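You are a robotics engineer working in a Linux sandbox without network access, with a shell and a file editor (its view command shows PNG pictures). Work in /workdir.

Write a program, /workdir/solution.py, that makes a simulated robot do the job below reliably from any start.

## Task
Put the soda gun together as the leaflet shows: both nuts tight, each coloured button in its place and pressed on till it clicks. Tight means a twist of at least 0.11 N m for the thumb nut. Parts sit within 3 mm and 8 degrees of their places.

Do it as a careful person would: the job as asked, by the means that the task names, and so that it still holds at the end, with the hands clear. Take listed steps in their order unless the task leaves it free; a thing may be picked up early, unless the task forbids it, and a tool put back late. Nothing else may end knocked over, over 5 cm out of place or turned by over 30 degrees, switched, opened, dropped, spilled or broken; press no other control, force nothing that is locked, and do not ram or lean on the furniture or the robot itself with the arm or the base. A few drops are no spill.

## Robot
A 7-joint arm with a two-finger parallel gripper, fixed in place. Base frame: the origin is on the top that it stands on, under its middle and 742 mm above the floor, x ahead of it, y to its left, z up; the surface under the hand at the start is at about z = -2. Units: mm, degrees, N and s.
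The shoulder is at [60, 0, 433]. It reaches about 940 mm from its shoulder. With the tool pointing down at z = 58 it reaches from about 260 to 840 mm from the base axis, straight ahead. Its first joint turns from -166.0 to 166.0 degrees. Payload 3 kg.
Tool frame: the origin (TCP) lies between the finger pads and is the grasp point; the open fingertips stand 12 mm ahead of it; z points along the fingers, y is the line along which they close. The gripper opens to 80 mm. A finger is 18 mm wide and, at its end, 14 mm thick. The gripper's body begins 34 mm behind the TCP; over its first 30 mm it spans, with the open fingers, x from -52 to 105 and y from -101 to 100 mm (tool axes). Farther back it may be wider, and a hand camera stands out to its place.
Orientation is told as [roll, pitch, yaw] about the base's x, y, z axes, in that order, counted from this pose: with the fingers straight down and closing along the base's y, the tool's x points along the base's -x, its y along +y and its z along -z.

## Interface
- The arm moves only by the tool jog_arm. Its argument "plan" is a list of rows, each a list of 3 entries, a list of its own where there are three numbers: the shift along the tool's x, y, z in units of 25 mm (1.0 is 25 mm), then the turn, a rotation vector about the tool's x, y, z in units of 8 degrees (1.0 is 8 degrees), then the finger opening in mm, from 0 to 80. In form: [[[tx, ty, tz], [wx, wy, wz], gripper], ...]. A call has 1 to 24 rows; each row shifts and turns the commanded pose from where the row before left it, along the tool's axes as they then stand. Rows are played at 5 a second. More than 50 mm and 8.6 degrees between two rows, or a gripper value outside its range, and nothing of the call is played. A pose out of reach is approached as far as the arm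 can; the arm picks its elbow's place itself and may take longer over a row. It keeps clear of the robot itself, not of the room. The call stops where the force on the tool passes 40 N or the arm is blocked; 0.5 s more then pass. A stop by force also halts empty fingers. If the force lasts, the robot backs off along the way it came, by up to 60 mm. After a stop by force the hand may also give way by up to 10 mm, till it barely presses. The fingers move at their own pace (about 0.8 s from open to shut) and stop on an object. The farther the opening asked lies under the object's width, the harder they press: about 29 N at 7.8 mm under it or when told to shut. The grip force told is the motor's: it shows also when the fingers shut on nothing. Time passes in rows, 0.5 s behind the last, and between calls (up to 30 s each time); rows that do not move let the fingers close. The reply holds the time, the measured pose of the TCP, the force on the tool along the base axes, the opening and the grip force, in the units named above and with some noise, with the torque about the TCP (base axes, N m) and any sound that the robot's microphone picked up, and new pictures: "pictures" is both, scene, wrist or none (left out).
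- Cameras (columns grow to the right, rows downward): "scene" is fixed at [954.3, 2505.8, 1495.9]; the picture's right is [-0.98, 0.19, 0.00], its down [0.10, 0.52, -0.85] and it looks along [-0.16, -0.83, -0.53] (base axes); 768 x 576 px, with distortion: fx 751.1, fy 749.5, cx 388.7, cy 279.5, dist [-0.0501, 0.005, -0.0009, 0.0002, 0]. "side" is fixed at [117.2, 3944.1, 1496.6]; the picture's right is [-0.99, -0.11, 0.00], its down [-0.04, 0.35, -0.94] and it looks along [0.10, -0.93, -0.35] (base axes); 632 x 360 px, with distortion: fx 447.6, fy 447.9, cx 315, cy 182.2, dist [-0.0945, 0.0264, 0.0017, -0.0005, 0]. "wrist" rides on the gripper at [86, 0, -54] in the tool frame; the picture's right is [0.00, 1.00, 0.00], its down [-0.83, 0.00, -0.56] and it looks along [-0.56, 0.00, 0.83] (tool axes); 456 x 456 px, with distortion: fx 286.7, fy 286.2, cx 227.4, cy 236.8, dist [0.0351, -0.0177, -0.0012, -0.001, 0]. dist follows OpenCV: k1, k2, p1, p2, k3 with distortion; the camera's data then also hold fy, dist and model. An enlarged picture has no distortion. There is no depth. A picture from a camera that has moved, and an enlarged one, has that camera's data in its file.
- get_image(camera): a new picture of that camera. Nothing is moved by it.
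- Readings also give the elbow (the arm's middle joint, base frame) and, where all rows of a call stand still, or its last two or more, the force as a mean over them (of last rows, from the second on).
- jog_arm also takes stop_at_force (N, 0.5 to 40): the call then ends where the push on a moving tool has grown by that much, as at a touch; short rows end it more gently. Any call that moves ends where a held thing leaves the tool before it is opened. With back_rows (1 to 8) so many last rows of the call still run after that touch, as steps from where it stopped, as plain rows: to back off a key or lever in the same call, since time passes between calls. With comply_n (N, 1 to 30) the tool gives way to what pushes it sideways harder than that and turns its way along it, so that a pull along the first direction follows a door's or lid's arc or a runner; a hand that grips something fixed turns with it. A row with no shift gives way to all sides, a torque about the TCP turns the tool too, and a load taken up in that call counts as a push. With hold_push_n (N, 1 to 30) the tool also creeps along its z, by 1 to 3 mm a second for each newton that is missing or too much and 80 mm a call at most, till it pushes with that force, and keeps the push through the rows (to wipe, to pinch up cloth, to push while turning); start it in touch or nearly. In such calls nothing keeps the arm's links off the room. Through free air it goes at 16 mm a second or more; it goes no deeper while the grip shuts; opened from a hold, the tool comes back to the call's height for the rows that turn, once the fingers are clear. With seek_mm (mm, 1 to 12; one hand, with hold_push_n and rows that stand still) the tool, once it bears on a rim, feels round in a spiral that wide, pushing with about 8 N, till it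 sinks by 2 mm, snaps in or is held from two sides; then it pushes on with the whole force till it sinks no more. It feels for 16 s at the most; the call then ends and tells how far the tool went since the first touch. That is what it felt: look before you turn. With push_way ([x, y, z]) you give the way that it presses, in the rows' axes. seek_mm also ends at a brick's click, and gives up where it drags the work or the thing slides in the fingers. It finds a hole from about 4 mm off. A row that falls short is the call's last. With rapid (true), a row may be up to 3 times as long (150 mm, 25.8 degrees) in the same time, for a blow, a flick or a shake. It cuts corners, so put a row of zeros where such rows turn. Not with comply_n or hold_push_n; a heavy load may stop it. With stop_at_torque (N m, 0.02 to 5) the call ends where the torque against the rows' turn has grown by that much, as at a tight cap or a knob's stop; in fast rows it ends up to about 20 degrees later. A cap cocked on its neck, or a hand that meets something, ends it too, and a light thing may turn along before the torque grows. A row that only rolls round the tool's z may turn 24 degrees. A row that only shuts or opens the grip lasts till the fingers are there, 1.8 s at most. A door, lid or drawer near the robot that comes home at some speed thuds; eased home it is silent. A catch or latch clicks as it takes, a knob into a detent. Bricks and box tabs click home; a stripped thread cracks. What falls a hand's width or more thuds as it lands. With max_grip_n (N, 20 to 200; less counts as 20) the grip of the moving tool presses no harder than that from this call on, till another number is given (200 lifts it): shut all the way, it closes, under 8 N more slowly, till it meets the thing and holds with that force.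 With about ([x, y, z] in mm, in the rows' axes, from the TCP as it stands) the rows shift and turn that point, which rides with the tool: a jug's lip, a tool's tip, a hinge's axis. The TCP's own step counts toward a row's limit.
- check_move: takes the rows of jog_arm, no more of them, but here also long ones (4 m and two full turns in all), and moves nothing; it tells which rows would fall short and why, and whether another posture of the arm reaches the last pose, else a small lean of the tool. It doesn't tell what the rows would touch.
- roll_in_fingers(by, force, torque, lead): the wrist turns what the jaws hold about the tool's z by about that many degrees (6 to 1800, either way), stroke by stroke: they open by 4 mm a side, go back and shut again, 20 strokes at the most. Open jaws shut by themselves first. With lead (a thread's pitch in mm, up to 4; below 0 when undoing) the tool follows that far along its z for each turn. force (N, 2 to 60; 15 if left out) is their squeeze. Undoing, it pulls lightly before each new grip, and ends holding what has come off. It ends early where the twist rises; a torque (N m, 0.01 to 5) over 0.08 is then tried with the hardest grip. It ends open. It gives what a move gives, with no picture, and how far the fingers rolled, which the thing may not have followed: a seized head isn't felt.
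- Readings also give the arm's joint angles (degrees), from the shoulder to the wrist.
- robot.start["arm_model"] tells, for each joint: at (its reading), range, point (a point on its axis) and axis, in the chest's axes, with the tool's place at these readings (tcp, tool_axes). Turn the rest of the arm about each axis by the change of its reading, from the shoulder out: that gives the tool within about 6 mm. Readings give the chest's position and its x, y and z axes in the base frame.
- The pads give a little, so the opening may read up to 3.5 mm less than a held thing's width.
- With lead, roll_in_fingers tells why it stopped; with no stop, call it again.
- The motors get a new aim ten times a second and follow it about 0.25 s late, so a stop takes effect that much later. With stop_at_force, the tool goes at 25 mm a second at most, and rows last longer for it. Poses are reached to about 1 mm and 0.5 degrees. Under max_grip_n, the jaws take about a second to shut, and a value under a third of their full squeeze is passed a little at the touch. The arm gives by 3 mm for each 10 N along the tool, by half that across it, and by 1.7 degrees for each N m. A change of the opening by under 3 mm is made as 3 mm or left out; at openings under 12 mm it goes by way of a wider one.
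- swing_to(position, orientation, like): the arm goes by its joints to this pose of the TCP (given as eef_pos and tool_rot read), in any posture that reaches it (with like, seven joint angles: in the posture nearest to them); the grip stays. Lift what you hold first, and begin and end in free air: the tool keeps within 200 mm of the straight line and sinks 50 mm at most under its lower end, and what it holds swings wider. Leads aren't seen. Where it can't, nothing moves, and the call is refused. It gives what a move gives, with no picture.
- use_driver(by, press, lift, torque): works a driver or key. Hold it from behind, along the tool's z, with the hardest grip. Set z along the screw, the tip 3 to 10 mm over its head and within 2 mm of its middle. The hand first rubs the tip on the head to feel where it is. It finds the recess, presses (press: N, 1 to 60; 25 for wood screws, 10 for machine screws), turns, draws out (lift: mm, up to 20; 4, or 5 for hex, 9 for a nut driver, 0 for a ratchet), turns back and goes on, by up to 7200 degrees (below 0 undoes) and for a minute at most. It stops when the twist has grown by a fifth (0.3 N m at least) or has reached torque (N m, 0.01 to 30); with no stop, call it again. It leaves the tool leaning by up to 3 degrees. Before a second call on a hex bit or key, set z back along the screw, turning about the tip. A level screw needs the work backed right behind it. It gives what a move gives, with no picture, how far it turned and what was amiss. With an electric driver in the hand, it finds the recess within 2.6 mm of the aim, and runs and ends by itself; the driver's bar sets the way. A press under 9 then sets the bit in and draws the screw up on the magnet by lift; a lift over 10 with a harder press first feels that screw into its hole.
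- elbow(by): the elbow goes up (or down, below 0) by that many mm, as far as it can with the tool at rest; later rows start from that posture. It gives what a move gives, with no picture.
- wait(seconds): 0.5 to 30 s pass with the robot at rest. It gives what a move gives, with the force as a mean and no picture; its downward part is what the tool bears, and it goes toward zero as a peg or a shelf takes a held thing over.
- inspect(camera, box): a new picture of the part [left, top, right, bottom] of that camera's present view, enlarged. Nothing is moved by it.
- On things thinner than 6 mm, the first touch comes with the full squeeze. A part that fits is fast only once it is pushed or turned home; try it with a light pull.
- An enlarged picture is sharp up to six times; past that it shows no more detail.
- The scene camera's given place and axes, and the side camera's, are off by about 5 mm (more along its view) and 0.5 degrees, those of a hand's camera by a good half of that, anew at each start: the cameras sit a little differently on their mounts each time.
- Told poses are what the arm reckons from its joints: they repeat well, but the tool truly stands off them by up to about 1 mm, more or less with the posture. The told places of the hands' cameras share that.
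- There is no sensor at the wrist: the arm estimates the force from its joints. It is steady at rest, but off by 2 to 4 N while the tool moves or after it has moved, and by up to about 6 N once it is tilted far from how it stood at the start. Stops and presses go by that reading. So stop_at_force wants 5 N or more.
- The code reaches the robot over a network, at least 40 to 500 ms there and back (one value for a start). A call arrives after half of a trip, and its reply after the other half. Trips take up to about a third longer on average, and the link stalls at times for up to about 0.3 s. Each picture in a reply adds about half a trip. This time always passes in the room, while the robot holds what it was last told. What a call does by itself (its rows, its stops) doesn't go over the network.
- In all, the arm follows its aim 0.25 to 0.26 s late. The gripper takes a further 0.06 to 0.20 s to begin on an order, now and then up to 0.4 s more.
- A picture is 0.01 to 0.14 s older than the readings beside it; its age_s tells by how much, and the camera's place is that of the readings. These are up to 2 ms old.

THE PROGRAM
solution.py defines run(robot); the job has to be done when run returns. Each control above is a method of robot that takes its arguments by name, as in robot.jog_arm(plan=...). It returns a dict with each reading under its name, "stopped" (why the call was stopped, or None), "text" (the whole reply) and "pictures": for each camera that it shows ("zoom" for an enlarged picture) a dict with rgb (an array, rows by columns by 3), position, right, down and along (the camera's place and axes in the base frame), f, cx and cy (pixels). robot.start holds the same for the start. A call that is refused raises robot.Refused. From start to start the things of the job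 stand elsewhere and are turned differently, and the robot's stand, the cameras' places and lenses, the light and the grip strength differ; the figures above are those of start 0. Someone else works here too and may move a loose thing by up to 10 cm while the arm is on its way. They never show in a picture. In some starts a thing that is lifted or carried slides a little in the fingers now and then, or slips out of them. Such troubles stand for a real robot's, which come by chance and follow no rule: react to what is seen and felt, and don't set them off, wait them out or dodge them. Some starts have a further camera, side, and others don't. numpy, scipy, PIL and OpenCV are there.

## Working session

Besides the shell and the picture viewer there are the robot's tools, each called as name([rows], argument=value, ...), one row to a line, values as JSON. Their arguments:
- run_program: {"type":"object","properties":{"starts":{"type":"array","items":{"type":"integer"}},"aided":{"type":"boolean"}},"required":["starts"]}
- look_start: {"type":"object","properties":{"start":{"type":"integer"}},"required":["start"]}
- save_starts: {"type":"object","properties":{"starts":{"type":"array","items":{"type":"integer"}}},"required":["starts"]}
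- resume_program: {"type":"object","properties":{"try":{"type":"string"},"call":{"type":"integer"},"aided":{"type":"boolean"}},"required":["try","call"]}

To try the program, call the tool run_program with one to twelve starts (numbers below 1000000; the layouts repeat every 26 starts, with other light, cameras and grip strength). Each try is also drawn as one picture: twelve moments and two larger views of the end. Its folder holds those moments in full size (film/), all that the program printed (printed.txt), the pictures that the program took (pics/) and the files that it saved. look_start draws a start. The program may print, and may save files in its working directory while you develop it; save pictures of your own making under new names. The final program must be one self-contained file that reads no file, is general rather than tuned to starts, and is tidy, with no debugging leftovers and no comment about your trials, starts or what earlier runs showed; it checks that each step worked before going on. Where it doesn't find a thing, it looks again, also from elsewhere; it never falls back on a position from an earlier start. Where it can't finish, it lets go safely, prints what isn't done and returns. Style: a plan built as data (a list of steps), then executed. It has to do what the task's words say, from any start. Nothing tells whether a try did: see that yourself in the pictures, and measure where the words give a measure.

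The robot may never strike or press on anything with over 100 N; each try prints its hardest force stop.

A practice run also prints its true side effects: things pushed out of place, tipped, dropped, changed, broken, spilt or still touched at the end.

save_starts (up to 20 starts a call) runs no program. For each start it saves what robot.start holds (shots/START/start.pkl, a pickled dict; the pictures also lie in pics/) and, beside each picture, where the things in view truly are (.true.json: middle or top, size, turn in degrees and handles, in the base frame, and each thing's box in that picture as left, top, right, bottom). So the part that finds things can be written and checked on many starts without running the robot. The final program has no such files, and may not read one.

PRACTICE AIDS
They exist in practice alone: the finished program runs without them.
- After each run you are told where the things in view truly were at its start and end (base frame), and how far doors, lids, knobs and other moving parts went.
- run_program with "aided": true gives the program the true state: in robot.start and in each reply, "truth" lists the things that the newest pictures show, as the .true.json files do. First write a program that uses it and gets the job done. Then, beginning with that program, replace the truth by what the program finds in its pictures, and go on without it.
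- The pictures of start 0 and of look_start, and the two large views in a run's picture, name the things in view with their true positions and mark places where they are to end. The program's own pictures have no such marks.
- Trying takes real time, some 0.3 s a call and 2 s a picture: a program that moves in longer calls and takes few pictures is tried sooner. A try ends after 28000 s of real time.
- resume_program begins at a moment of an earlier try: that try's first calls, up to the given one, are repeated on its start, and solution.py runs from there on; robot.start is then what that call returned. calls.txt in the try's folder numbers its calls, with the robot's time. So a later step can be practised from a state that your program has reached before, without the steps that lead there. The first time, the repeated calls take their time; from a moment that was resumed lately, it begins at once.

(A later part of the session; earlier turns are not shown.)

```bash
cd /workdir && cat src/70_bench.py src/80_scout.py
```

```text
# ---------------------------------------------------------------- getting about

PALM_SKIN = np.concatenate([solid.skin(12) for solid in PALM])
# Ever wider ways round: least height, least and greatest radius, share of the tilt that is kept.
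DETOURS = ((0, 0, 999, 1), (120, 0, 999, 1), (160, 330, 740, 1), (200, 380, 680, 1),
           (230, 400, 640, 0), (400, 430, 620, 0))


@lru_cache(maxsize=None)
def finger_skin(opening):
    return np.concatenate([solid.skin(5) for solid in fingers(opening)])


def free_sight(point, eyes, solids):
    """How far the lines from the eyes to the point stay from the solids."""
    rays = point + np.geomspace(14, 300, 30)[:, None] * unit(eyes - point)[..., None, :]
    return clearance(rays, solids).min(-1)


class Bench:
    """What is known to stand where."""

    def __init__(self, gun):
        self.gun = gun
        self.table = Frame(gun.origin - GUN_HEIGHT * Z, gun.yaw)
        self.screens = STAND + gun.solids(GUN_BODY)
        self.furniture = self.table.solids([box((-400, 400), (-500, -230), (0, 300))])
        self.low_things = gun.solids(GUN_FITTINGS)
        self.ledges = gun.solids([BASE_PLATE, GUN_HEAD])
        self.unmapped, self.plate_rest, self.loose, self.fitted = [], [], [], []

    def floor(self, points):
        """The height of the table, or of the highest flat thing, under the points."""
        heights = np.full(points.shape[:-1], self.table.origin[2])
        for ledge in self.ledges + [part.solids[0] for part in self.fitted if part.kind is PLATE]:
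            local = (points - ledge.middle) @ ledge.axes
            over = (np.abs(local) < ledge.half)[..., :2].all(-1) & (local[..., 2] > -ledge.half[2])
            heights = np.where(over, heights.clip(ledge.middle[2] + ledge.half[2]), heights)
        return heights

    def add(self, part):
        """Notes a loose part; where the plate is first seen, its rest is under it."""
        self.loose.append(part)
        if part.kind is PLATE and not self.plate_rest:
            self.plate_rest = [solid.moved(part.middle, part.axes) for solid in PLATE_REST]

    def missing(self):
        """The kinds of which not every part is accounted for."""
        known = [part.kind for part in self.loose + self.fitted]
        return [kind for kind in KINDS if known.count(kind) < kind.count]

    @property
    def large_things(self):
        return self.screens + self.furniture

    def obstacles(self, but=()):
        parts = [solid for part in self.loose + self.fitted if part not in but
                 for solid in part.solids]
        return self.large_things + self.low_things + self.plate_rest + parts

    def taken(self, kind):
        """Where no loose part of that kind can be; the plate may lie across small things."""
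        return self.large_things if kind is PLATE else self.obstacles()


class Pilot:
    """Chooses poses that are clear and within reach, and takes the hand there."""

    def __init__(self, arm, bench):
        self.arm, self.bench = arm, bench
        self.held = None  # the part between the fingers, in the tool's frame

    def open_wide(self):
        if self.held:
            raise Trouble(f"the {self.held.kind.name} is still in the hand")
        if self.arm.width < 75:
            self.arm.grip(80)

    def hand_room(self, place, axes, obstacles, opening, load=None):
        """How far the hand and its load stay from the obstacles, in each of its places."""
        def placed(points):
            return place[:, None] + points @ axes.transpose(0, 2, 1)

        palm, pads = placed(PALM_SKIN), placed(finger_skin(round(opening)))
        top = self.bench.table.origin[2]
        gaps = [clearance(palm, obstacles, 30) - 2, clearance(pads, obstacles, 30),
                palm[..., 2] - top - 2, 6 * (pads[..., 2] - top)]
        if load:
            gaps.append(clearance(placed(load.skin), obstacles, 30) + 6)
        return np.concatenate(gaps, 1).min(1)

    def room_along(self, path, *conditions):
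        """The least of that along straight lines through poses; the last is checked first."""
        def room(poses):
            return self.hand_room(poses[:, :3], hand_axes(*poses[:, 3:].T), *conditions).min()

        at_end = room(path[-1:])
        return at_end if at_end < 0.5 or len(path) == 1 else room(stations(path, 9))

    def arm_room(self, postures):
        """How far wrist and forearm stay from the table and the large things, in each posture."""
        place, axes, pivots, hinges = self.arm.linkage.frames(postures)
        pointing, wrist, elbow = axes[..., 2], pivots[:, 5], pivots[:, 3]
        links = np.concatenate([np.linspace(place - 137 * pointing, place - 247 * pointing, 4),
                                np.linspace(wrist, elbow, 6),
                                [wrist + 45 * hinges[:, 5], wrist - 45 * hinges[:, 5]]])
        gaps = clearance(links, self.bench.large_things)
        return np.minimum(gaps, links[..., 2] - self.bench.table.origin[2]).min(0) - 58

    def posture_for(self, path):
        """The best posture at the path's first pose from which the arm can follow it, or None."""
        linkage, rated = self.arm.linkage, []
        ends = linkage.postures_for(path[-1])
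        if len(ends):
            rooms = self.arm_room(ends)
            costs = linkage.discomfort(ends) + 3 * (20 - rooms).clip(0)
            rated = [ends[index] for index in costs.argsort() if rooms[index] > 0]
        starts = (start for end in rated for start in linkage.solve(path[0], end[None])
                  if np.abs(start - end).max() < 40 and self.arm_room(start[None])[0] > 0)
        return next(starts, None)

    def route(self, goal, last, detours):
        """Postures that lead to the goal and its posture, by the first detour that is clear."""
        arm, top = self.arm, self.bench.table.origin[2]
        obstacles = self.bench.obstacles() + [box((-2e3, 2e3), (-2e3, 2e3), (top - 200, top + 40))]

        def rooms(postures):
            place, axes, _, _ = arm.linkage.frames(postures)
            hand = self.hand_room(place, axes, obstacles, arm.width, self.held)
            return np.array([hand.min(), self.arm_room(postures).min()])

        ends = np.array([arm.joints, last])
        ample = np.minimum(20, rooms(ends) - 1)
        scant = ample - np.abs(ample) / 2
        for needed, (height, near, far, lean) in product((ample, scant), detours):
            over = np.array([arm.pose, goal]) * [1, 1, 1, 1, lean]
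            offsets = over[:, :2] - SHOULDER[:2]
            radii = norm(offsets, axis=1, keepdims=True).clip(near, far)
            over[:, :2] = SHOULDER[:2] + radii * unit(offsets)
            over[:, 2] = over[:, 2].clip(top + height)
            stops = [stop for pose, end in zip(over, ends)
                     for stop in arm.linkage.solve(pose, end[None]) if np.abs(stop - end).max() > 1]
            if (rooms(stations([ends[0], *stops, last], 2 / LEVERS)) >= needed).all():
                return [*stops, last]
        return []

    def approach(self, paths, costs, room):
        """Goes to the first pose of the best of the paths, and gives that path's index.

        room(index) tells how many mm a path has to spare; the fewer, the more it costs.
        """
        costs = (costs + strain(paths.reshape(-1, 5)).reshape(len(paths), -1).max(1)
                 + np.abs(wrap(paths[:, 0, 3] - self.arm.pose[3])) / 200)
        queue = sorted((cost, True, index) for index, cost in enumerate(costs) if np.isfinite(cost))
        failed, refusals = np.zeros((0, 5)), 0
        while queue and len(failed) < 150:
            cost, unchecked, index = heapq.heappop(queue)
            path = paths[index]
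            if (np.abs(failed - path[-1]) < [12, 12, 12, 1, 1]).all(1).any():
                continue
            if unchecked:
                spare = room(index)
                if spare > 0.5:
                    heapq.heappush(queue, (cost + max(20 / spare - 2, 0), False, index))
                continue
            posture = self.posture_for(path)
            detours = DETOURS[refusals % len(DETOURS):]
            stops = [] if posture is None else self.route(path[0], posture, detours)
            if not all(self.arm.swing(stop, laden=bool(self.held)) for stop in stops):
                refusals += 1
            elif stops and (len(path) == 1 or self.arm.can_follow(path[1:])):
                return index
            failed = np.r_[failed, path[-1:]]
        raise NoWay("no clear way was found")

    def visit(self, poses, costs):
        """Takes the open hand to the best of the poses that are well above the table."""
        obstacles, top = self.bench.obstacles(), self.bench.table.origin[2]
        self.open_wide()
        self.approach(poses[:, None], np.where(poses[:, 2] > top + 70, costs, np.inf),
                      lambda index: self.room_along(poses[[index]], obstacles, 80) - 10)

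    def look(self, point, radius, distance, others=(), side=None):
        """A slanting picture of the point, from another direction than the other shots."""
        farther, yaws, tilts = choices((0, 60, 130, 230), range(0, 360, 15), range(-20, 31, 10))
        poses = view_poses(point, distance + farther, yaws, tilts)
        eyes, wrists = eyes_at(poses), poses[:, :3] - 260 * hand_axes(yaws, tilts)[..., 2]
        ways = unit(eyes - point)
        hidden = (18 - free_sight(point, eyes, self.bench.large_things)).clip(0)
        astray = 50 - clearance(np.array([eyes, wrists]), self.bench.unmapped, 50).min(0)
        costs = farther / 100 + np.abs(tilts) / 15 + hidden / 2 + astray / 10
        for shot in others:
            costs += 8 * (0.7 - norm(ways - unit(shot.eye - point), axis=1)).clip(0)
        if side is not None:
            costs -= 4 * ways @ side
        self.visit(poses, costs)
        return self.snapshot(point, radius)

    def snapshot(self, point, radius):
        """A picture from here, with all ruled out that stands before the point."""
        shot = self.arm.shoot(point, radius)
        ray = point + np.outer((0, 10), unit(shot.eye - point))
        return shot.hide([solid for solid in self.bench.screens
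                          if radius > 100 or np.diff(solid.distance(ray))[0] < 0])


# ---------------------------------------------------------------- looking about

COLOURS = {"yellow": (180, 150, 55), "orange": (170, 95, 45), "blue": (55, 75, 150),
           "red": (140, 48, 45), "white": (170, 168, 180), "green": (52, 105, 70)}


@dataclass(frozen=True)
class Search:
    """Tiles to picture: their middles in the table's frame, their half size, and from how far."""
    tiles: list
    half: tuple
    distance: float


WHOLE_TABLE = Search([(x, y, 0) for row, y in enumerate((-150, 30, 210))
                      for x in (-365, -135, 95, 325)[::(-1) ** row]], (118, 93), 380)
BY_THE_GUN = Search([(x * side - 60, 45 * side, 0) for side in (1, -1) for x in (-110, 0, 110)],
                    (60, 50), 230)
ON_THE_GUN = Search([(0, 0, GUN_HEIGHT)], (70, 30), 230)


def sight_gun(arm):
    """Looks round from high up till the gun is seen; gives its rough frame and a close picture."""
    def swing_to_any(poses):
        postures = np.concatenate([arm.linkage.postures_for(pose) for pose in poses])
        if len(postures):
            arm.swing(postures[arm.linkage.discomfort(postures).round(-1).argmin()])

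    arm.opening = 80.0
    arm.move(np.r_[arm.place[:2], max(arm.place[2], 430), arm.pose[3:]])
    first = bearing(arm.place - SHOULDER) + 20
    for way in sorted((25, -45, 80), key=lambda angle: abs(angle - first)) + [50, -10, -80]:
        swing_to_any([np.r_[SHOULDER + 430 * heading(way), way, 24]])
        gun = spot_gun(arm.shoot(), GUN_HEIGHT - 4)
        if gun:
            swing_to_any(view_poses(gun.origin, distance, bearing(gun.origin - SHOULDER), 30)
                         for distance in (400, 460, 340))
            shot = arm.shoot(gun.origin, 110)
            gun = spot_gun(shot, gun.origin[2])
        if gun:
            return max((Frame(gun.origin, gun.yaw + half) for half in (0, 180)),
                       key=lambda frame: label_contrast(shot, frame)), shot
    raise Trouble("the gun was not found")


def measure_gun(arm):
    """Circles the gun, to learn both where it is and how the camera sits on the hand."""
    gun, shot = sight_gun(arm)
    pilot, shots, way = Pilot(arm, Bench(gun)), [shot], bearing(gun.origin - SHOULDER)
    changes = choices((0, -40, -80), (0, -15, 15), (0, -10, 10, 20))
    for view in ((260, 0, 0), (170, 0, 30), (150, -75, 0), (160, 5, -15), (150, 85, 0),
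                 (160, 165, -15), (180, 165, 25), (260, 100, 0)):
        distances, yaws, tilts = (changes.T + view).T
        pilot.visit(view_poses(gun.origin, distances, way + yaws, tilts),
                    [0.1, 0.3, 0.4] @ np.abs(changes))
        shots.append(arm.shoot(gun.origin, 60))
    arm.mount, gun = fit_mount(shots, gun)
    return gun


class Scout:
    """Finds what stands on the table."""

    def __init__(self, pilot):
        self.pilot, self.bench = pilot, pilot.bench
        self.last_seen = []  # parts that were lost from sight, as they were last known
        self.sweeps = 0

    def map_furniture(self):
        table, shots = self.bench.table, []
        for x, y in ((-150, -210), (130, -210), (220, -20)):
            shots.append(self.pilot.look(table.at([x, y, 0]), 330, 500, side=table.along(Y) / 2))
        self.bench.furniture, self.bench.unmapped = spot_leaflet(shots, table)
        racks = spot_rack(shots, table)
        self.bench.low_things += racks
        self.bench.ledges += racks

    def sweep(self, search):
        """Pictures each tile from two sides; gives what may be missing parts."""
        table = self.bench.table
        side = heading(table.yaw + 90 + 50 * self.sweeps)
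        self.sweeps += 1
        tiles = [(point, []) for point in table.at(search.tiles)]
        for way in (1, -1):
            for point, shots in tiles[::way]:
                offset = (point - SHOULDER) * [1, 1, 0]
                excess = norm(offset) - np.clip(norm(offset), 200, 830)
                aim, radius = point + 10 * Z - excess * unit(offset), max(search.half) + 30
                with suppress(NoWay):
                    shots.append(self.pilot.look(aim, radius, search.distance, shots, way * side))
        return [part for point, shots in tiles if shots
                for part in recognise(shots, Frame(point, table.yaw), search.half,
                                      self.bench.missing(), self.bench)]

    def examine(self, guess):
        """Looks closely from two sides, or three in doubt; notes and tells if a part is there."""
        shots = []

        def look():
            radius = guess.kind.radius
            shots.append(self.pilot.look(guess.middle, 38 + radius, 165 + radius, shots))
            return shots[-1]

        area = Frame(np.r_[guess.middle[:2], self.bench.floor(guess.middle)], 0)
        kinds, reach, least = (([PLATE], 45, CERTAIN) if guess.kind is PLATE
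                               else ([VALVE, NUT, BUTTON], 20, GOOD))
        for part in recognise([look(), look()], area, (reach, reach), kinds, self.bench)[:1]:
            if (part.kind in self.bench.missing() and part.score > least
                    and (part.score > CERTAIN or slide(part, look()).score > FAIR)):
                part = right_way_up(part, shots) if part.kind is BUTTON and part.stance else part
                self.bench.add(replace(part, colour=colour_round(part.middle, 3, shots)))
                return True
        return False

    def follow_up(self, guesses):
        """Examines the likeliest guesses, till several in a row have come to nothing."""
        misses = []
        for guess in sorted(guesses, key=lambda part: -part.score):
            if (len(misses) < 6 and guess.score > FAINT and guess.kind in self.bench.missing()
                    and guess.keeps_off(self.bench.taken(guess.kind))
                    and all(norm(guess.middle - miss) > 14 for miss in misses)):
                misses.append(guess.middle)
                with suppress(NoWay):
                    if self.examine(guess):
                        misses.clear()

    def take_stock(self):
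        """Searches for the missing parts: where they were, round there, then everywhere."""
        lost, self.last_seen = self.last_seen, []
        self.follow_up(lost)
        places = [self.bench.table.local(part.middle) * [1, 1, 0] for part in lost]
        nearby = Search(places, (130, 130), 380)
        for search in (nearby, WHOLE_TABLE, BY_THE_GUN, ON_THE_GUN):
            if self.bench.missing() and search.tiles:
                self.follow_up(self.sweep(search))

    def lose(self, part, shift=0):
        """Notes that the part is not where it was thought to be, but perhaps shifted from there."""
        if part in self.bench.loose:
            self.bench.loose.remove(part)
        middle = np.r_[part.middle[:2], self.bench.floor(part.middle) + 10] + shift
        self.last_seen.append(replace(part, middle=middle, score=1.0))

    def known(self, kind, colour):
        """The loose parts of that kind; of buttons, the one of that colour."""
        parts = [part for part in self.bench.loose if part.kind is kind]
        if not (colour and parts):
            return parts
        buttons = parts + [part for part in self.bench.fitted if part.kind is kind]
        hues = hue([part.colour for part in buttons])
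        gaps = norm(hues[:, None] - hue(list(COLOURS.values())), axis=2)
        wanted = list(COLOURS).index(colour)
        return [buttons[index] for index, match in zip(*linear_sum_assignment(gaps ** 2))
                if match == wanted and gaps[index, match] < 0.65 and index < len(parts)]

    def find(self, kind, colour):
        """The same, after a search if one is needed."""
        if kind in self.bench.missing():
            self.take_stock()
        if not self.known(kind, colour):
            for doubtful in self.known(kind, None):
                self.lose(doubtful)
            raise Trouble(f"the {kind.name} was not found")
        return self.known(kind, colour)
```

```bash
cd /workdir && cat src/85_handler.py src/90_fitter.py
```

```text
# ---------------------------------------------------------------- picking up and putting down

GRIP_TILTS = (0, 15, -15, 28, -28, 38, 45, 52)
REST_TILTS = (-28, 52)  # at which the hand can set a part on the table
# Ways out of a grip: first backward and upward by these, then straight up.
WAYS_OUT = np.array([(0, 25), (22, 22), (35, 4)])
# What it costs to hold a part so that it is upright at that tilt; the dear ones need a second grip.
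LEAN_COSTS = ((-180, 60), (-128, 36), (-48, 30), (-38, 6), (-28, 0), (55, 0), (75, 8), (85, 30),
              (152, 30), (180, 60))
# For each opening, where across the fingertips a part can be pressed to draw it; the best first.
FINGERTIPS = {0: (0, -10, 10), 80: (-47, 47, -43, 43, -51, 51)}
LIFT = 55.0
TOUCH = 7.0


def upright_tilt(axis):
    """The hand's tilt at which an axis, given in the tool's frame, points up."""
    return np.degrees(np.arctan2(axis[..., 0], -axis[..., 2]))


def rest_tilt(held):
    """The hand's tilt for setting the part down: on its foot if it will stand, else on its side."""
    tilt = upright_tilt(held.axis)
    if abs(tilt - tilt.clip(*REST_TILTS)) > 65 * held.kind.radius / held.kind.height:
        tilt -= 90 * np.sign(tilt)
    return tilt.clip(*REST_TILTS)


def grip_yaws(part):
    """The yaws at which the fingers can close on the part, and by how much each is askew to it."""
    if part.stance and part.kind is not PLATE:
        return choices(range(0, 360, 10), [0])
    turns, skews = choices((0, 180), (0, -20, 20, -40, 40) if part.kind is VALVE else [0])
    return bearing(part.axes[:, 0] if part.stance else part.axis) + turns + skews, np.abs(skews)


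def grips(part):
    """All ways to take the part: the paths down to it, the openings for them, and their costs."""
    kind, headings = part.kind, np.transpose(grip_yaws(part))
    asides = range(-55, 56, 11) if kind is PLATE else (0, -5, 5)
    hold, facing, way, tilts, aside, margin = choices(
        range(len(kind.holds)), range(len(headings)), range(len(WAYS_OUT)),
        GRIP_TILTS, asides, (18, 7)).astype(int)
    (low, high, width), (yaws, skews) = np.array(kind.holds)[hold].T, headings[facing].T
    forward = heading(yaws)
    if part.stance:
        tips = part.at((low + 2.5 if part.stance > 0 else high - 2.5)[:, None])
        sideways = heading(yaws + 90)
        tips[:, 2] -= aside * (forward @ part.axis) + width / 2 * np.abs(sideways @ part.axis)
    else:
        tips = part.at((0.4 * low + 0.6 * high)[:, None]) + (2 - kind.radius) * Z
    axes = hand_axes(yaws, tilts)
    pads = tips + np.outer(9 * np.abs(axes[:, 2]).sum(1), Z) + aside[:, None] * forward
    backward, upward = WAYS_OUT[way].T
    back = (backward * np.sign(tilts + 1))[:, None] * forward
    poses = poses_for(pads, 3 * Z, yaws, tilts)
    near = shifted(poses, back + np.outer(upward, Z))
    paths = np.stack([shifted(poses, back + LIFT * Z), near, poses], 1)
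    costs = (3 * hold + np.abs(tilts) / 8 + np.abs(aside) / 2 + 1.5 * way + 1.5 * (margin < 10)
             + 3 * skews + 3 * (kind is BUTTON) * (tilts != 0)
             + np.interp(upright_tilt(part.axis @ axes), *zip(*LEAN_COSTS)))
    return paths, width + margin + skews / 2, costs


def squeezed(held):
    """A part in the tool's frame, once the pads have centred it and, if it is round, squared it."""
    skew = 0 if held.kind is PLATE else np.degrees(np.arcsin(held.axis[1]))
    return held.nudged(np.r_[-held.middle[1] * Y, skew * unit(np.cross(Y, held.axis))])


class Handler:
    """Takes parts from the table, and lowers them on to things."""

    def __init__(self, pilot, scout):
        self.pilot, self.scout, self.arm, self.bench = pilot, scout, pilot.arm, pilot.bench
        self.way_out, self.clear_height = [], None  # back to free air: through these poses, then up
        self.attempts = np.zeros((0, 5))  # the poses at which grips missed and drags ended

    def repeats(self, poses, distance, angle):
        """How many of the earlier attempts were within that distance and angle of each pose."""
        gaps = poses[:, None] - self.attempts
        turns = np.abs(wrap(2 * gaps[..., 3])) / 2
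        return ((norm(gaps[..., :3], axis=2) <= distance) & (turns <= angle)).sum(1)

    def pick(self, part):
        """Takes the part, after a last look at it from above the grip."""
        arm, pilot = self.arm, self.pilot
        paths, openings, costs = grips(part)
        costs[self.repeats(paths[:, -1], 20, 12) > 1] = np.inf
        obstacles = self.bench.obstacles(but=[part])
        hidden = free_sight(part.middle, eyes_at(paths[:, 0]), obstacles) < 6

        def room(index):
            load = part.relative_to(paths[index, -1, :3], hand_axes(*paths[index, -1, 3:]))
            return pilot.room_along(paths[index], obstacles, openings[index], load)

        pilot.open_wide()
        index = pilot.approach(paths, costs + 3 * hidden, room)
        seen = part if hidden[index] else self.look_again(part)
        self.bench.loose.remove(part)
        hover, near, pose = shifted(paths[index], seen.middle - part.middle)
        self.way_out, self.clear_height = [near], hover[2]
        try:
            arm.grip(openings[index])
            arm.move(near, shifted(pose, 3 * unit(near - pose)[:3]), stop_at_force=12)
            arm.move(pose, step=1.5, stop_at_force=12)
            held = seen.relative_to(arm.place, arm.axes)
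            arm.grip(0)
            if not any(-4 < arm.width - width < 1.5 for _, _, width in part.kind.holds):
                raise Trouble(f"the fingers missed the {part.kind.name}")
        except Trouble:
            self.attempts = np.r_[self.attempts, [pose]]
            self.scout.lose(seen)
            arm.grip(openings[index])
            raise
        pilot.held = squeezed(held)
        self.rise()

    def drag_costs(self, part, shifts):
        """Low for short shifts that give the fingers room and push no other part along."""
        bench, (paths, openings, _) = self.bench, grips(part)
        obstacles, fixtures = bench.obstacles(but=[part]), bench.obstacles(but=bench.loose)
        poses = np.unique(paths[paths[:, -1, 4] == 0, -1], axis=0)
        poses = poses[::len(poses) // 60 + 1]

        def meets(solids, shift):
            gaps = clearance(part.skin + np.linspace(0, shift, 6)[:, None], solids)
            return (gaps < gaps[0].clip(max=0) - 2).any()

        def cost(shift):
            rooms = self.pilot.hand_room(poses[:, :3] + shift, hand_axes(*poses[:, 3:].T),
                                         obstacles, openings[0])
            return norm(shift) / 8 - 2 * min(rooms.max(), 5) + 25 * meets(obstacles, shift)

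        return np.array([np.inf if meets(fixtures, shift) else cost(shift) for shift in shifts])

    def drag(self, part, opening):
        """Draws a part that cannot be gripped toward open ground, with a fingertip on its top."""
        arm, obstacles = self.arm, self.bench.obstacles(but=[part])
        scale = 2.5 if part.kind is PLATE else 1
        lengths, ways = choices((16, 30, 44), range(0, 360, 30))
        shifts = scale * lengths[:, None] * heading(ways + grip_yaws(part)[0][0])
        which, yaws, aside, spot = choices(range(len(shifts)), range(0, 360, 15), (0, -5, 5),
                                           range(len(FINGERTIPS[opening]))).astype(int)
        costs = self.drag_costs(part, shifts)[which] + np.abs(aside) / 4 + spot
        top = part.middle + (part.kind.height / 2 if part.stance else part.kind.radius) * Z
        tips = np.c_[scale * aside, np.take(FINGERTIPS[opening], spot), np.full(len(yaws), 12)]
        poses = poses_for(top, tips, yaws, 0 * yaws)
        paths = np.stack([shifted(poses, LIFT * Z), poses, shifted(poses, shifts[which])], 1)
        arm.grip(opening)
        index = self.pilot.approach(
            paths, costs + 15 * self.repeats(paths[:, -1], 25, 90),
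            lambda index: self.pilot.room_along(paths[index], obstacles, opening))
        hover, pose, end = paths[index]
        shift = shifts[which[index]]
        self.attempts = np.r_[self.attempts, [end]]
        self.scout.lose(part, shift / 2)
        self.clear_height = hover[2]
        arm.move(shifted(pose, 9 * Z), stop_at_force=12)
        arm.go(shifted(pose, -6 * Z), step=0.6, stop_at_force=5)
        if arm.place[2] > pose[2] + 6:
            raise Trouble(f"something is in the way of the {part.kind.name}")
        arm.move(shifted(arm.pose, shift - 1.5 * scale * Z), step=3, stop_at_force=20)
        self.rise()

    def look_again(self, part):
        """The part as it is seen from here; it is given up as lost if it has gone."""
        shot = self.pilot.snapshot(part.middle, 22 + part.kind.radius)
        seen = refine(slide(part, shot, 3, Z), [shot], ON_TABLE[:3], (1, 0.5))
        if seen.score < FAIR or norm(seen.middle - part.middle) > 3:
            self.scout.lose(part)
            raise Trouble(f"the {part.kind.name} is no longer where it was")
        return seen

    def check_grip(self):
        """Looks how the held part sits between the fingers."""
        arm = self.arm
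        part = self.pilot.held.moved(arm.place, arm.axes)
        shot = arm.shoot(part.middle, 20 + part.kind.radius)
        closing, still = arm.axes[:, 1], np.zeros(3)
        freedom = np.array([np.r_[np.cross(closing, Z), still], np.r_[closing / 2, still],
                            np.r_[still, 2 * closing], np.r_[2 * Z, still]])
        seen = refine(part, [shot], freedom[:3])
        best = seen.score + 0.1
        for lean in range(-40, 41, 8):
            slid = slide(part.nudged(np.r_[still, lean * closing]), shot, 12)
            slid = refine(slid, [shot], freedom, (0.7, 0.4))
            if slid.score - abs(lean) / 150 > best:
                seen, best = slid, slid.score - abs(lean) / 150
        if seen.score < FAINT:
            raise Trouble(f"the {part.kind.name} does not sit well in the fingers")
        self.pilot.held = seen.relative_to(arm.place, arm.axes)

    def carry(self, targets, yaws, tilt, opening, costs=0):
        """Brings the held part's middle above the best of the targets, and gives that target."""
        held, obstacles = self.pilot.held, self.bench.obstacles()
        poses = poses_for(targets, held.middle, yaws, np.full(len(yaws), tilt))
        paths = np.stack([shifted(poses, LIFT * Z), poses], 1)
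        return targets[self.pilot.approach(
            paths, costs, lambda index: self.pilot.room_along(paths[index], obstacles, opening))]

    def lower(self, target, tilt, free, depth):
        """Lowers the held part: quickly till free mm above the target, then feeling its way."""
        arm = self.arm
        pose = poses_for(target, self.pilot.held.middle, bearing(arm.aim_axes[:, 1]) - 90, tilt)
        self.clear_height = pose[2] + LIFT
        arm.move(shifted(pose, (free + 15) * Z), shifted(pose, (free + 2) * Z), step=12)
        arm.move(shifted(pose, free * Z), step=1.5)
        arm.go(shifted(pose, (free - depth) * Z), step=1.2, stop_at_force=TOUCH)

    def height_above(self, target):
        return (self.arm.place + self.arm.axes @ self.pilot.held.middle - target)[2]

    def feel_in(self):
        """Feels round for the seat, with a part that bears on its rim."""
        self.arm.hold_still(3, hold_push_n=8, seek_mm=4, push_way=(-Z @ self.arm.axes).tolist())

    def let_go(self, opening):
        self.arm.grip(opening)
        self.pilot.held = None
        self.rise()

    def rise(self):
        """Takes the hand back into free air."""
        if self.clear_height is not None:
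            poses = self.way_out or [np.r_[self.arm.aim_place, self.arm.pose[3:]]]
            self.way_out = []
            self.arm.move(*poses, np.r_[poses[-1][:2], self.clear_height, poses[-1][3:]], step=12)
            self.clear_height = None

    def set_down(self, tilt):
        """Puts the held part on a free spot of the table, from where it can be taken anew."""
        held, table, up = self.pilot.held, self.bench.table, hand_axes(0, tilt)[2]
        lowest = ((held.middle - finger_skin(0)) @ up).max() + 1.5
        height = max(lowest, abs(up @ held.axis) * held.kind.height / 2
                     + norm(np.cross(up, held.axis)) * held.kind.radius)
        xs, ys, yaws = choices(range(-360, 361, 40), range(-160, 241, 40), range(0, 360, 45))
        spots = table.at(np.c_[xs, ys, np.full(len(xs), height)])
        obstacles = self.bench.obstacles()
        free = clearance(spots, obstacles, 200) - held.kind.radius
        cramped = 170 - clearance(spots + 70 * Z, self.bench.large_things, 170)
        awkward = np.abs(norm((spots - SHOULDER)[:, :2], axis=1) - 480)
        costs = (70 - free).clip(0) / 8 + cramped / 12 + np.hypot(xs, ys) / 150 + awkward / 70
        opening = self.arm.width + 20
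        spot = self.carry(spots, yaws, tilt, opening, np.where(free > 25, costs, np.inf))
        self.lower(spot, tilt, 10, 10 + height - lowest)
        self.scout.lose(replace(held, middle=spot))
        self.let_go(opening)

    def put_back(self):
        """Lowers the held part on to whatever is below it, and lets it go there."""
        arm = self.arm
        self.clear_height = arm.place[2]
        arm.go(shifted(arm.pose, (self.bench.table.origin - arm.place) * Z), step=2,
               stop_at_force=TOUCH)
        self.scout.lose(self.pilot.held.moved(arm.place, arm.axes))
        self.let_go(arm.width + 10)

    def recover(self):
        """Gets the hand back into free air, and empties it."""
        self.arm.hold_still(2)
        if self.pilot.held and self.arm.width < 4:
            self.scout.lose(self.pilot.held.moved(self.arm.place, self.arm.axes))
            self.pilot.held = None
        self.rise()
        if self.pilot.held:
            with suppress(Trouble):
                self.check_grip()
            for tilt in (rest_tilt(self.pilot.held), 0):
                with suppress(NoWay):
                    self.set_down(tilt)
                    return
            self.put_back()


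# ---------------------------------------------------------------- putting the gun together

TIGHT = 0.11  # N m
PRESS = 33.0
TRIES = 12


@dataclass(frozen=True)
class Fitting:
    """How a kind of part goes on. Heights are counted from where the part ends up.

    entry: where it first meets the gun.
    release: down to where the fingers take it.
    caught: below which it is surely in or on its seat.
    rest: the most that is left once it is let go.
    score: above which the pictures show it on its seat, and not the bare seat.
    """
    entry: float
    release: float
    caught: float
    rest: float
    opening: float
    score: float = FAIR


FITTINGS = {VALVE: Fitting(18, 8, 14, 3, 18, 0.43), PLATE: Fitting(18, -2, 6, 2.5, 68),
            NUT: Fitting(9, 2, 7.6, 8.2, 27), BUTTON: Fitting(8, 0, 5, 4.5, 22)}


@dataclass(frozen=True)
class Seat:
    """Where the foot of a part ends up, in the gun's frame."""
    kind: object
    foot: tuple
    colour: str = None


class Fitter:
    """The actions that the plan is made of. Each raises Trouble unless it is seen to work."""

    def __init__(self, robot):
        self.arm = Arm(robot)
        self.bench = self.pilot = self.scout = self.handler = None
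        self.offered = {}  # the part that was last carried toward each seat

    def find_gun(self):
        self.bench = Bench(measure_gun(self.arm))
        self.pilot = Pilot(self.arm, self.bench)
        self.scout = Scout(self.pilot)
        self.handler = Handler(self.pilot, self.scout)
        self.scout.map_furniture()

    def seated(self, seat):
        """The part as it is to end up."""
        return standing(seat.kind, self.bench.gun.at(seat.foot), self.bench.gun.yaw)

    def height_on(self, seat, limit):
        """How much too high the part on the seat is; infinite if none is seen there.

        As long as that seems to be over the limit, the seat is pictured from another side.
        """
        part = replace(self.seated(seat), sunk=-1 - seat.foot[2])
        top, radius = part.at(seat.kind.height), 18 + seat.kind.radius
        shots, height = [], np.inf
        while height > limit and len(shots) < 3:
            shots.append(self.pilot.look(top, radius, 170, shots) if shots
                         else self.pilot.snapshot(top, radius))
            toward = unit(shots[-1].eye - top) * [1, 1, 0]
            seen = likeliest(slide(part.moved(lift * Z, np.eye(3)), shots[-1], 2, toward)
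                             for lift in (0, 3, 6))
            if seen.score > FITTINGS[seat.kind].score and norm(toward) > 0.37:
                height = min(height, (seen.middle - part.middle)[2])
        return height

    def fetch(self, seat):
        """Takes a part for the seat, the one with most room round it first."""
        bench, parts = self.bench, self.scout.find(seat.kind, seat.colour)
        parts.sort(key=lambda one: -clearance(one.middle + 15 * Z, bench.obstacles(but=[one])))
        for part in parts:
            with suppress(NoWay):
                self.handler.pick(part)
                return
        for opening, part in product(FINGERTIPS, parts):
            with suppress(NoWay):
                self.handler.drag(part, opening)
                raise Trouble(f"the {seat.kind.name} had to be drawn clear first")
        raise Trouble(f"the fingers cannot get at the {seat.kind.name}")

    def offer(self, seat):
        """Lowers the held part on to its seat, and lets it go once it has caught."""
        handler, pilot, fitting = self.handler, self.pilot, FITTINGS[seat.kind]
        if abs(pilot.held.axis[1]) > 0.05 or norm(pilot.held.middle) > 30:
            raise Trouble(f"the {seat.kind.name} needs a better grip")
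        self.offered[seat] = pilot.held
        target = self.seated(seat).middle
        yaws = self.bench.gun.yaw + np.arange(0, 360, 180 if seat.kind is PLATE else 7.5)
        handler.carry(np.tile(target + max(fitting.release, 0) * Z, (len(yaws), 1)), yaws,
                      upright_tilt(pilot.held.axis), fitting.opening)
        handler.check_grip()
        tilt = upright_tilt(pilot.held.axis)
        if abs(tilt - self.arm.pose[4]) > 12:
            raise Trouble(f"the {seat.kind.name} has turned in the fingers")
        handler.lower(target, tilt, fitting.entry + 4, fitting.entry + 4 - fitting.release)
        if handler.height_above(target) > fitting.caught:
            handler.feel_in()
        if handler.height_above(target) > fitting.caught:
            raise Trouble(f"the {seat.kind.name} did not go on")
        handler.let_go(fitting.opening)

    def put_on(self, seat):
        """Fetches a part and puts it on its seat."""
        rest = FITTINGS[seat.kind].rest
        if seat not in self.offered or self.height_on(seat, rest) > rest:
            self.fetch(seat)
            self.offer(seat)
            if self.height_on(seat, rest) > rest:
                self.scout.lose(self.seated(seat))
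                raise Trouble(f"the {seat.kind.name} is not on its seat")
        self.bench.fitted.append(replace(self.seated(seat), colour=self.offered[seat].colour))

    def reach_down(self, tips, opening):
        """Brings the upright fingers' tips down to that point, and gives their pose."""
        self.arm.grip(opening)
        yaws = self.arm.pose[3] + np.arange(0, 360, 15)
        poses = poses_for(tips, 12 * Z, yaws, 0 * yaws)
        paths = np.stack([shifted(poses, 45 * Z), poses], 1)
        solids = self.bench.large_things
        _, pose = paths[self.pilot.approach(
            paths, 0, lambda index: self.pilot.room_along(paths[index], solids, opening))]
        self.handler.clear_height = pose[2] + 45
        self.arm.move(shifted(pose, 14 * Z), step=12)
        self.arm.move(pose, step=3, stop_at_force=12)
        return pose

    def run_down(self, seat):
        """Rolls the nut down its stud, till it is seen on the plate and the twist has risen."""
        firm, rest = False, FITTINGS[NUT].rest
        for _ in range(8):
            height = self.height_on(seat, 1.5 if firm else rest)
            if firm and height <= 1.5:
                return
            if height > rest:
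                self.bench.fitted.pop()
                self.put_on(seat)
            self.reach_down(self.seated(seat).at(15 + np.clip(height, 0, 5) / 2), 32)
            firm = self.arm.roll(by=900, lead=0.8, torque=TIGHT + 0.03)
            self.handler.rise()
        raise Trouble("the nut does not go down")

    def tighten(self, seat):
        """Turns the nut on with the hardest grip till the fingers slip, then tries its twist."""
        arm = self.arm
        self.reach_down(self.seated(seat).at(14.2), 29)
        for _ in range(4):
            arm.twist(arm.linkage.low[6] + 65 - arm.joints[6])
            arm.grip(0)
            arm.twist(180)
            arm.grip(29)
        firm = arm.roll(by=360, force=40, torque=TIGHT + 0.015)
        self.handler.rise()
        if not firm:
            raise Trouble("the nut is not tight yet")

    def press(self, seat):
        """Presses the button on with the shut fingers, and listens for its click."""
        self.arm.heard = ""
        pose = self.reach_down(self.seated(seat).at(BUTTON.height + 6), 0)
        self.arm.go(shifted(pose, -23 * Z), step=1.05, stop_at_force=PRESS)
        self.handler.rise()
        limit = 2.5 if "snap" in self.arm.heard or "click" in self.arm.heard else 0.8
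        if self.height_on(seat, limit) > limit:
            raise Trouble("the button has not clicked home")

    def stand_clear(self):
        self.pilot.look(self.bench.gun.origin, 100, 330)

    def recover(self):
        if self.handler:
            self.handler.recover()


@dataclass(frozen=True)
class Step:
    name: str
    action: object
    arguments: tuple = ()


def make_plan():
    """The leaflet's steps, in its order."""
    valves = [Seat(VALVE, tuple(bore - 18 * Z)) for bore in BORES]
    nuts = [Seat(NUT, tuple(stud + 6 * Z)) for stud in STUDS]
    buttons = [Seat(BUTTON, tuple(bore + 10 * Z), colour) for bore, colour in zip(BORES, COLOURS)]
    plan = [Step("find the gun", Fitter.find_gun)]
    for number, seat in enumerate(valves, 1):
        plan += [Step(f"put in valve {number}", Fitter.put_on, (seat,))]
    plan += [Step("put on the button plate", Fitter.put_on, (Seat(PLATE, (0, 0, 0)),))]
    for number, seat in enumerate(nuts, 1):
        plan += [Step(f"put on thumb nut {number}", Fitter.put_on, (seat,)),
                 Step(f"run down thumb nut {number}", Fitter.run_down, (seat,)),
                 Step(f"tighten thumb nut {number}", Fitter.tighten, (seat,))]
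    for seat in buttons:
        plan += [Step(f"put on the {seat.colour} button", Fitter.put_on, (seat,)),
                 Step(f"press the {seat.colour} button home", Fitter.press, (seat,))]
    return plan + [Step("take the hand away", Fitter.stand_clear)]


def carry_out(step, fitter, setbacks):
    """Tries the step several times, and tells whether it was done."""
    for _ in range(TRIES):
        try:
            step.action(fitter, *step.arguments)
            return True
        except setbacks as setback:
            print(f"{step.name}: {setback}")
        for _ in range(3):
            with suppress(*setbacks):
                fitter.recover()
                break
    return False


def run(robot):
    fitter, plan = Fitter(robot), make_plan()
    for index, step in enumerate(plan):
        if not carry_out(step, fitter, (Trouble, robot.Refused)):
            print("Not done: " + "; ".join(left.name for left in plan[index:]))
            return
    print("The soda gun is put together.")
```

```bash
cd /workdir && cat tmp/build.py tmp/slips.py tmp/sum.sh tmp/seg.sh tmp/drop2.py; cat tmp/v2.py
```

```text
"""build.py [stop=..] [resume=RUN:stepname] [tries=N] [extra=file]"""
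import sys,glob,pickle,base64
o=dict(a.split('=',1) for a in sys.argv[1:])
s=''.join(open(f).read() for f in sorted(glob.glob('/workdir/src/*.py')))+open('/workdir/dev/hook.py').read()+open('/workdir/dev/main.py').read()
s+='STOP=%r\n'%o.get('stop')
if 'resume' in o:
    run,step=o['resume'].split(':'); S=pickle.load(open('/workdir/runs/%s/extra.pkl'%run,'rb'))['snap']
    n=[k for k,v in S.items() if step in v['step']][0]; print('resume call',n,S[n]['step'])
    s+='import base64\nRESUME=pickle.loads(base64.b64decode(%r))\n'%base64.b64encode(pickle.dumps(S[n]))
else: s+='RESUME=None\n'
if 'tries' in o: s+='TRIES=%s\n'%o['tries']
if 'extra' in o: s+=open(o['extra']).read()
open('/workdir/solution.py','w').write(s); compile(s,'solution.py','exec')
exec(open('/workdir/tmp/off.py').read())
import re,os
pat=re.compile(r'#(\d+) ([\d.]+) (\w+).*? \[([-\d.]+), ([-\d.]+), ([-\d.]+)\] \[([-\d.]+), ([-\d.]+), ([-\d.]+)\] F')
for run in sorted(glob.glob('runs/0[123]*')):
    if not os.path.exists(run+'/dbg.txt'): continue
    L=open(run+'/dbg.txt').read().splitlines()
    for i,l in enumerate(L):
        if 'held thing left' in l and pat.search(l):
            m=pat.search(l); p=np.array(m.groups()[3:6],float)
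            g=[j for j in range(i) if re.search(r'jog2 g0 ',L[j]) and pat.search(L[j])]
            if not g: continue
            g=pat.search(L[g[-1]]); p0=np.array(g.groups()[3:6],float)
            nxt=[pat.search(x) for x in L[i+4:] if re.search(r'jog2 g0 ',x) and pat.search(x) and not re.search(r' w 0\.',x)][:1]
            step=(['']+[x for x in L[:i] if x.startswith('STEP')])[-1][5:28]
            q=np.array(nxt[0].groups()[3:6],float) if nxt else p*np.nan
            print(run[5:],step,m.group(3),'calls',int(m.group(1))-int(g.group(1)),'dt %.1f'%(float(m.group(2))-float(g.group(2))),'from grip',(p-p0).round(),'travel %.0f'%norm((q-p)[:2]))
#!/bin/bash
# one line for each step; arg 2: grep filter
grep -E "^STEP|^END|^< (height_above|height_on|check_grip|pick)|^> (feel_in|drag|set_down|sweep)|NOTHING|PRINT|REFUSED|Error" /workdir/runs/$1/dbg.txt | uniq | sed -e 's/^[<>] //' -e 's/height_above/h/' -e 's/height_on/on/' -e 's/check_grip held/cg/' -e 's/pick held/pk/' -e 's/  */ /g' -e 's/ lean / /' -e 's/ real [0-9]*//' -e 's/ call / #/' -e 's/put [io]n //' -e 's/the //g' | cut -c1-130 | tr '\n' ';' | sed 's/STEP/\n/g' | grep -E "${2:-.}" | cut -c1-${3:-600}; echo
#!/bin/bash
# seg.sh RUN "step" [lines] [width]: log of a step
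awk "/^STEP /{if(p) exit} /^STEP .*$2/{p=1} p{print}" /workdir/runs/$1/dbg.txt | sed -e "s/{'position[^}]*}//" -e 's/ Tz [-0-9.]*//' -e "s/{'stop_at_force': \([0-9.]*\)}/S\1/" -e 's/,//g' -e 's/  */ /g' -e 's/the force on the tool changed by as much as was asked/FORCE/' | grep -vE " wait |refine" | head -${3:-60} | cut -c1-${4:-200}

import random
_hcarry=Handler.carry
def hcarry(s,*a,**k):
    r=_hcarry(s,*a,**k)
    R=STATE.setdefault('rng',random.Random(int(abs(s.arm.mount[0])*1e6)))
    which=STATE.setdefault('which',{6,R.choice([0,1,2,3,4,5,7,7,8,8,9,10,11,12,13,14])})
    n=len(s.bench.fitted)
    if n in which and norm(r-s.bench.gun.origin)<75:
        which.remove(n)
        to=R.uniform(3,30)*heading(R.uniform(0,360))
        s.arm.move(np.r_[s.arm.place+to,s.arm.pose[3]+R.uniform(-7,7),s.arm.pose[4]],step=10,stop_at_force=12)
        dbg('INJECT drop at',s.arm.place,to); s.arm.grip(min(s.arm.width+6,80)); s.arm.grip(0)
        raise Trouble('injected drop')
    return r
Handler.carry=hcarry
"""v2.py cols w RUN:idx ... pictures from several runs with the best logged fit"""
exec(open('/workdir/tmp/off.py').read())
def unpack(d): return Part(**dict(d,kind={k.name:k for k in KINDS}[d['kind']]))
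ims=[];lab=[]
for a in sys.argv[3:]:
    run,idx=a.split('@'); S,ex,gun=load(run)
    for i in eval('list(np.r_[%s])'%idx):
        s=S[i]; im=bgr(s); sc=0
        if s.l.get('parts'):
            p=max((unpack(r) for _,r in s.l['parts']),key=lambda p:p.score); sc=p.score; dots(im,s,p.edges(s.eye)[0][::2])
        ims.append(im); lab.append('%s %d %s %.2f'%(run[9:],i,s.tag[:8],sc))
w=int(sys.argv[2]); mont(ims,'tmp/a.png',int(sys.argv[1]),(w,w),lab)
```

```bash
cd /workdir && for r in runs/041_*; do echo "== $r"; cut -c1-160 $r/printed.txt | head -30; done
```

```text
== runs/041_start158
put on the button plate: injected drop
put on the button plate: the fingers missed the button plate
put on the button plate: the button plate needs a better grip
put on the button plate: stopped in row 6: the held thing left the tool; the commanded pose is now the measured one
put on thumb nut 1: injected drop
put on thumb nut 1: the thumb nut is no longer where it was
put on thumb nut 2: no clear way was found
put on the blue button: the button is no longer where it was
put on the blue button: the force on the tool passed its limit at 44 N (the readings are from after the stop); the commanded pose is now the measured one
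put on the blue button: the button was not found
put on the blue button: the button was not found
put on the blue button: the button was not found
put on the blue button: the button was not found
put on the blue button: the button was not found
put on the blue button: the button was not found
Not done: put on the blue button; press the blue button home; put on the red button; press the red button home; put on the white button; press the white button 
== runs/041_start213
put on the button plate: injected drop
put on the button plate: the fingers missed the button plate
put on the button plate: the button plate was not found
put on the button plate: the button plate was not found
put on the button plate: the button plate was not found
put on the button plate: the button plate was not found
put on the button plate: the button plate was not found
put on the button plate: the button plate was not found
Not done: put on the button plate; put on thumb nut 1; run down thumb nut 1; tighten thumb nut 1; put on thumb nut 2; run down thumb nut 2; tighten thumb nut 2;
== runs/041_start217
put on the button plate: injected drop
put on the blue button: injected drop
The soda gun is put together.
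== runs/041_start315
put on the button plate: injected drop
put on the button plate: the button plate was not found
put on the button plate: the button plate was not found
put on the button plate: the button plate was not found
put on the button plate: the button plate was not found
put on the button plate: the button plate was not found
put on the button plate: the button plate was not found
put on the button plate: the button plate was not found
Not done: put on the button plate; put on thumb nut 1; run down thumb nut 1; tighten thumb nut 1; put on thumb nut 2; run down thumb nut 2; tighten thumb nut 2;
== runs/041_start325
put in valve 4: the held thing left the tool; the commanded pose is now the measured one
put in valve 6: no clear way was found
put on the button plate: stopped in row 4: the held thing left the tool; the commanded pose is now the measured one
put on the button plate: injected drop
put on the button plate: the button plate needs a better grip
put on the button plate: stopped in row 6: the held thing left the tool; the commanded pose is now the measured one
put on thumb nut 1: the held thing left the tool; the commanded pose is now the measured one
put on thumb nut 1: the thumb nut is no longer where it was
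put on thumb nut 1: injected drop
put on thumb nut 1: the thumb nut had to be drawn clear first
put on thumb nut 1: the thumb nut had to be drawn clear first
put on thumb nut 1: the thumb nut had to be drawn clear first
put on thumb nut 1: the thumb nut had to be drawn clear first
put on thumb nut 1: the thumb nut had to be drawn clear first
Not done: put on thumb nut 1; run down thumb nut 1; tighten thumb nut 1; put on thumb nut 2; run down thumb nut 2; tighten thumb nut 2; put on the yellow button
== runs/041_start342
put on the button plate: injected drop
put on the button plate: the button plate needs a better grip
put on thumb nut 1: the fingers missed the thumb nut
put on thumb nut 1: the held thing left the tool; the commanded pose is now the measured one
put on thumb nut 1: no clear way was found
put on the blue button: injected drop
put on the blue button: the button had to be drawn clear first
put on the blue button: the button had to be drawn clear first
put on the blue button: the button had to be drawn clear first
put on the blue button: the button had to be drawn clear first
put on the blue button: no clear way was found
The soda gun is put together.
== runs/041_start431
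put in valve 2: injected drop
put on the button plate: injected drop
put on the button plate: the button plate had to be drawn clear first
put on the button plate: the button plate had to be drawn clear first
put on the button plate: stopped in row 14: the force on the tool changed by as much as was asked; the commanded pose now lies on the row's line, as far along a
put on the button plate: the button plate had to be drawn clear first
put on the button plate: the button plate had to be drawn clear first
put on the button plate: the button plate had to be drawn clear first
put on the button plate: stopped in row 2: the force on the tool changed by as much as was asked; the commanded pose now lies on the row's line, as far along as
Not done: put on the button plate; put on thumb nut 1; run down thumb nut 1; tighten thumb nut 1; put on thumb nut 2; run down thumb nut 2; tighten thumb nut 2;
== runs/041_start433
put on the button plate: injected drop
put on the button plate: stopped in row 5: the held thing left the tool; the commanded pose is now the measured one
put on the button plate: the button plate had to be drawn clear first
put on the button plate: the button plate needs a better grip
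put on the yellow button: the button had to be drawn clear first
put on the yellow button: the button had to be drawn clear first
put on the yellow button: stopped in row 2: the force on the tool passed its limit at 40 N (the readings are from after the stop); the commanded pose is now the
put on the yellow button: the button had to be drawn clear first
put on the yellow button: the button had to be drawn clear first
put on the yellow button: the button had to be drawn clear first
put on the yellow button: the button had to be drawn clear first
put on the yellow button: the button had to be drawn clear first
Not done: put on the yellow button; press the yellow button home; put on the orange button; press the orange button home; put on the blue button; press the blue
== runs/041_start434
put in valve 5: injected drop
put in valve 5: the held thing left the tool; the commanded pose is now the measured one
put in valve 6: no clear way was found
put on the button plate: the button plate is no longer where it was
put on the button plate: injected drop
put on thumb nut 2: the held thing left the tool; the commanded pose is now the measured one
put on thumb nut 2: the thumb nut is no longer where it was
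put on thumb nut 2: the thumb nut is no longer where it was
put on thumb nut 2: the thumb nut is no longer where it was
put on thumb nut 2: the thumb nut is no longer where it was
put on thumb nut 2: the thumb nut did not go on
put on the blue button: the held thing left the tool; the commanded pose is now the measured one
put on the blue button: no clear way was found
put on the blue button: no clear way was found
put on the green button: no clear way was found
The soda gun is put together.
== runs/041_start435
put in valve 5: injected drop
put in valve 6: the held thing left the tool; the commanded pose is now the measured one
put on the button plate: injected drop
put on the yellow button: the held thing left the tool; the commanded pose is now the measured one
put on the yellow button: no clear way was found
put on the yellow button: no clear way was found
put on the red button: the held thing left the tool; the commanded pose is now the measured one
put on the red button: no clear way was found
put on the white button: the held thing left the tool; the commanded pose is now the measured one
put on the white button: no clear way was found
The soda gun is put together.
== runs/041_start436
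put on the button plate: injected drop
put on the button plate: the button plate had to be drawn clear first
put on the button plate: the button plate needs a better grip
put on the button plate: the held thing left the tool; the commanded pose is now the measured one
put on the button plate: stopped in row 6: the held thing left the tool; the commanded pose is now the measured one
put on thumb nut 1: the thumb nut is no longer where it was
put on the yellow button: injected drop
put on the yellow button: the button had to be drawn clear first
put on the yellow button: the button had to be drawn clear first
put on the yellow button: the button had to be drawn clear first
put on the yellow button: the button had to be drawn clear first
put on the yellow button: the button had to be drawn clear first
put on the yellow button: the button had to be drawn clear first
put on the yellow button: the button had to be drawn clear first
Not done: put on the yellow button; press the yellow button home; put on the orange button; press the orange button home; put on the blue button; press the blue
== runs/041_start437
put in valve 3: the held thing left the tool; the commanded pose is now the measured one
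put on the button plate: injected drop
put on thumb nut 1: stopped in row 6: the held thing left the tool; the commanded pose is now the measured one
put on thumb nut 1: the held thing left the tool; the commanded pose is now the measured one
put on thumb nut 1: injected drop
put on thumb nut 2: the thumb nut was not found
put on thumb nut 2: the thumb nut was not found
put on thumb nut 2: the thumb nut was not found
put on thumb nut 2: the thumb nut was not found
put on thumb nut 2: the thumb nut was not found
put on thumb nut 2: the thumb nut was not found
put on thumb nut 2: the thumb nut was not found
put on thumb nut 2: the thumb nut was not found
Not done: put on thumb nut 2; run down thumb nut 2; tighten thumb nut 2; put on the yellow button; press the yellow button home; put on the orange button; press
```

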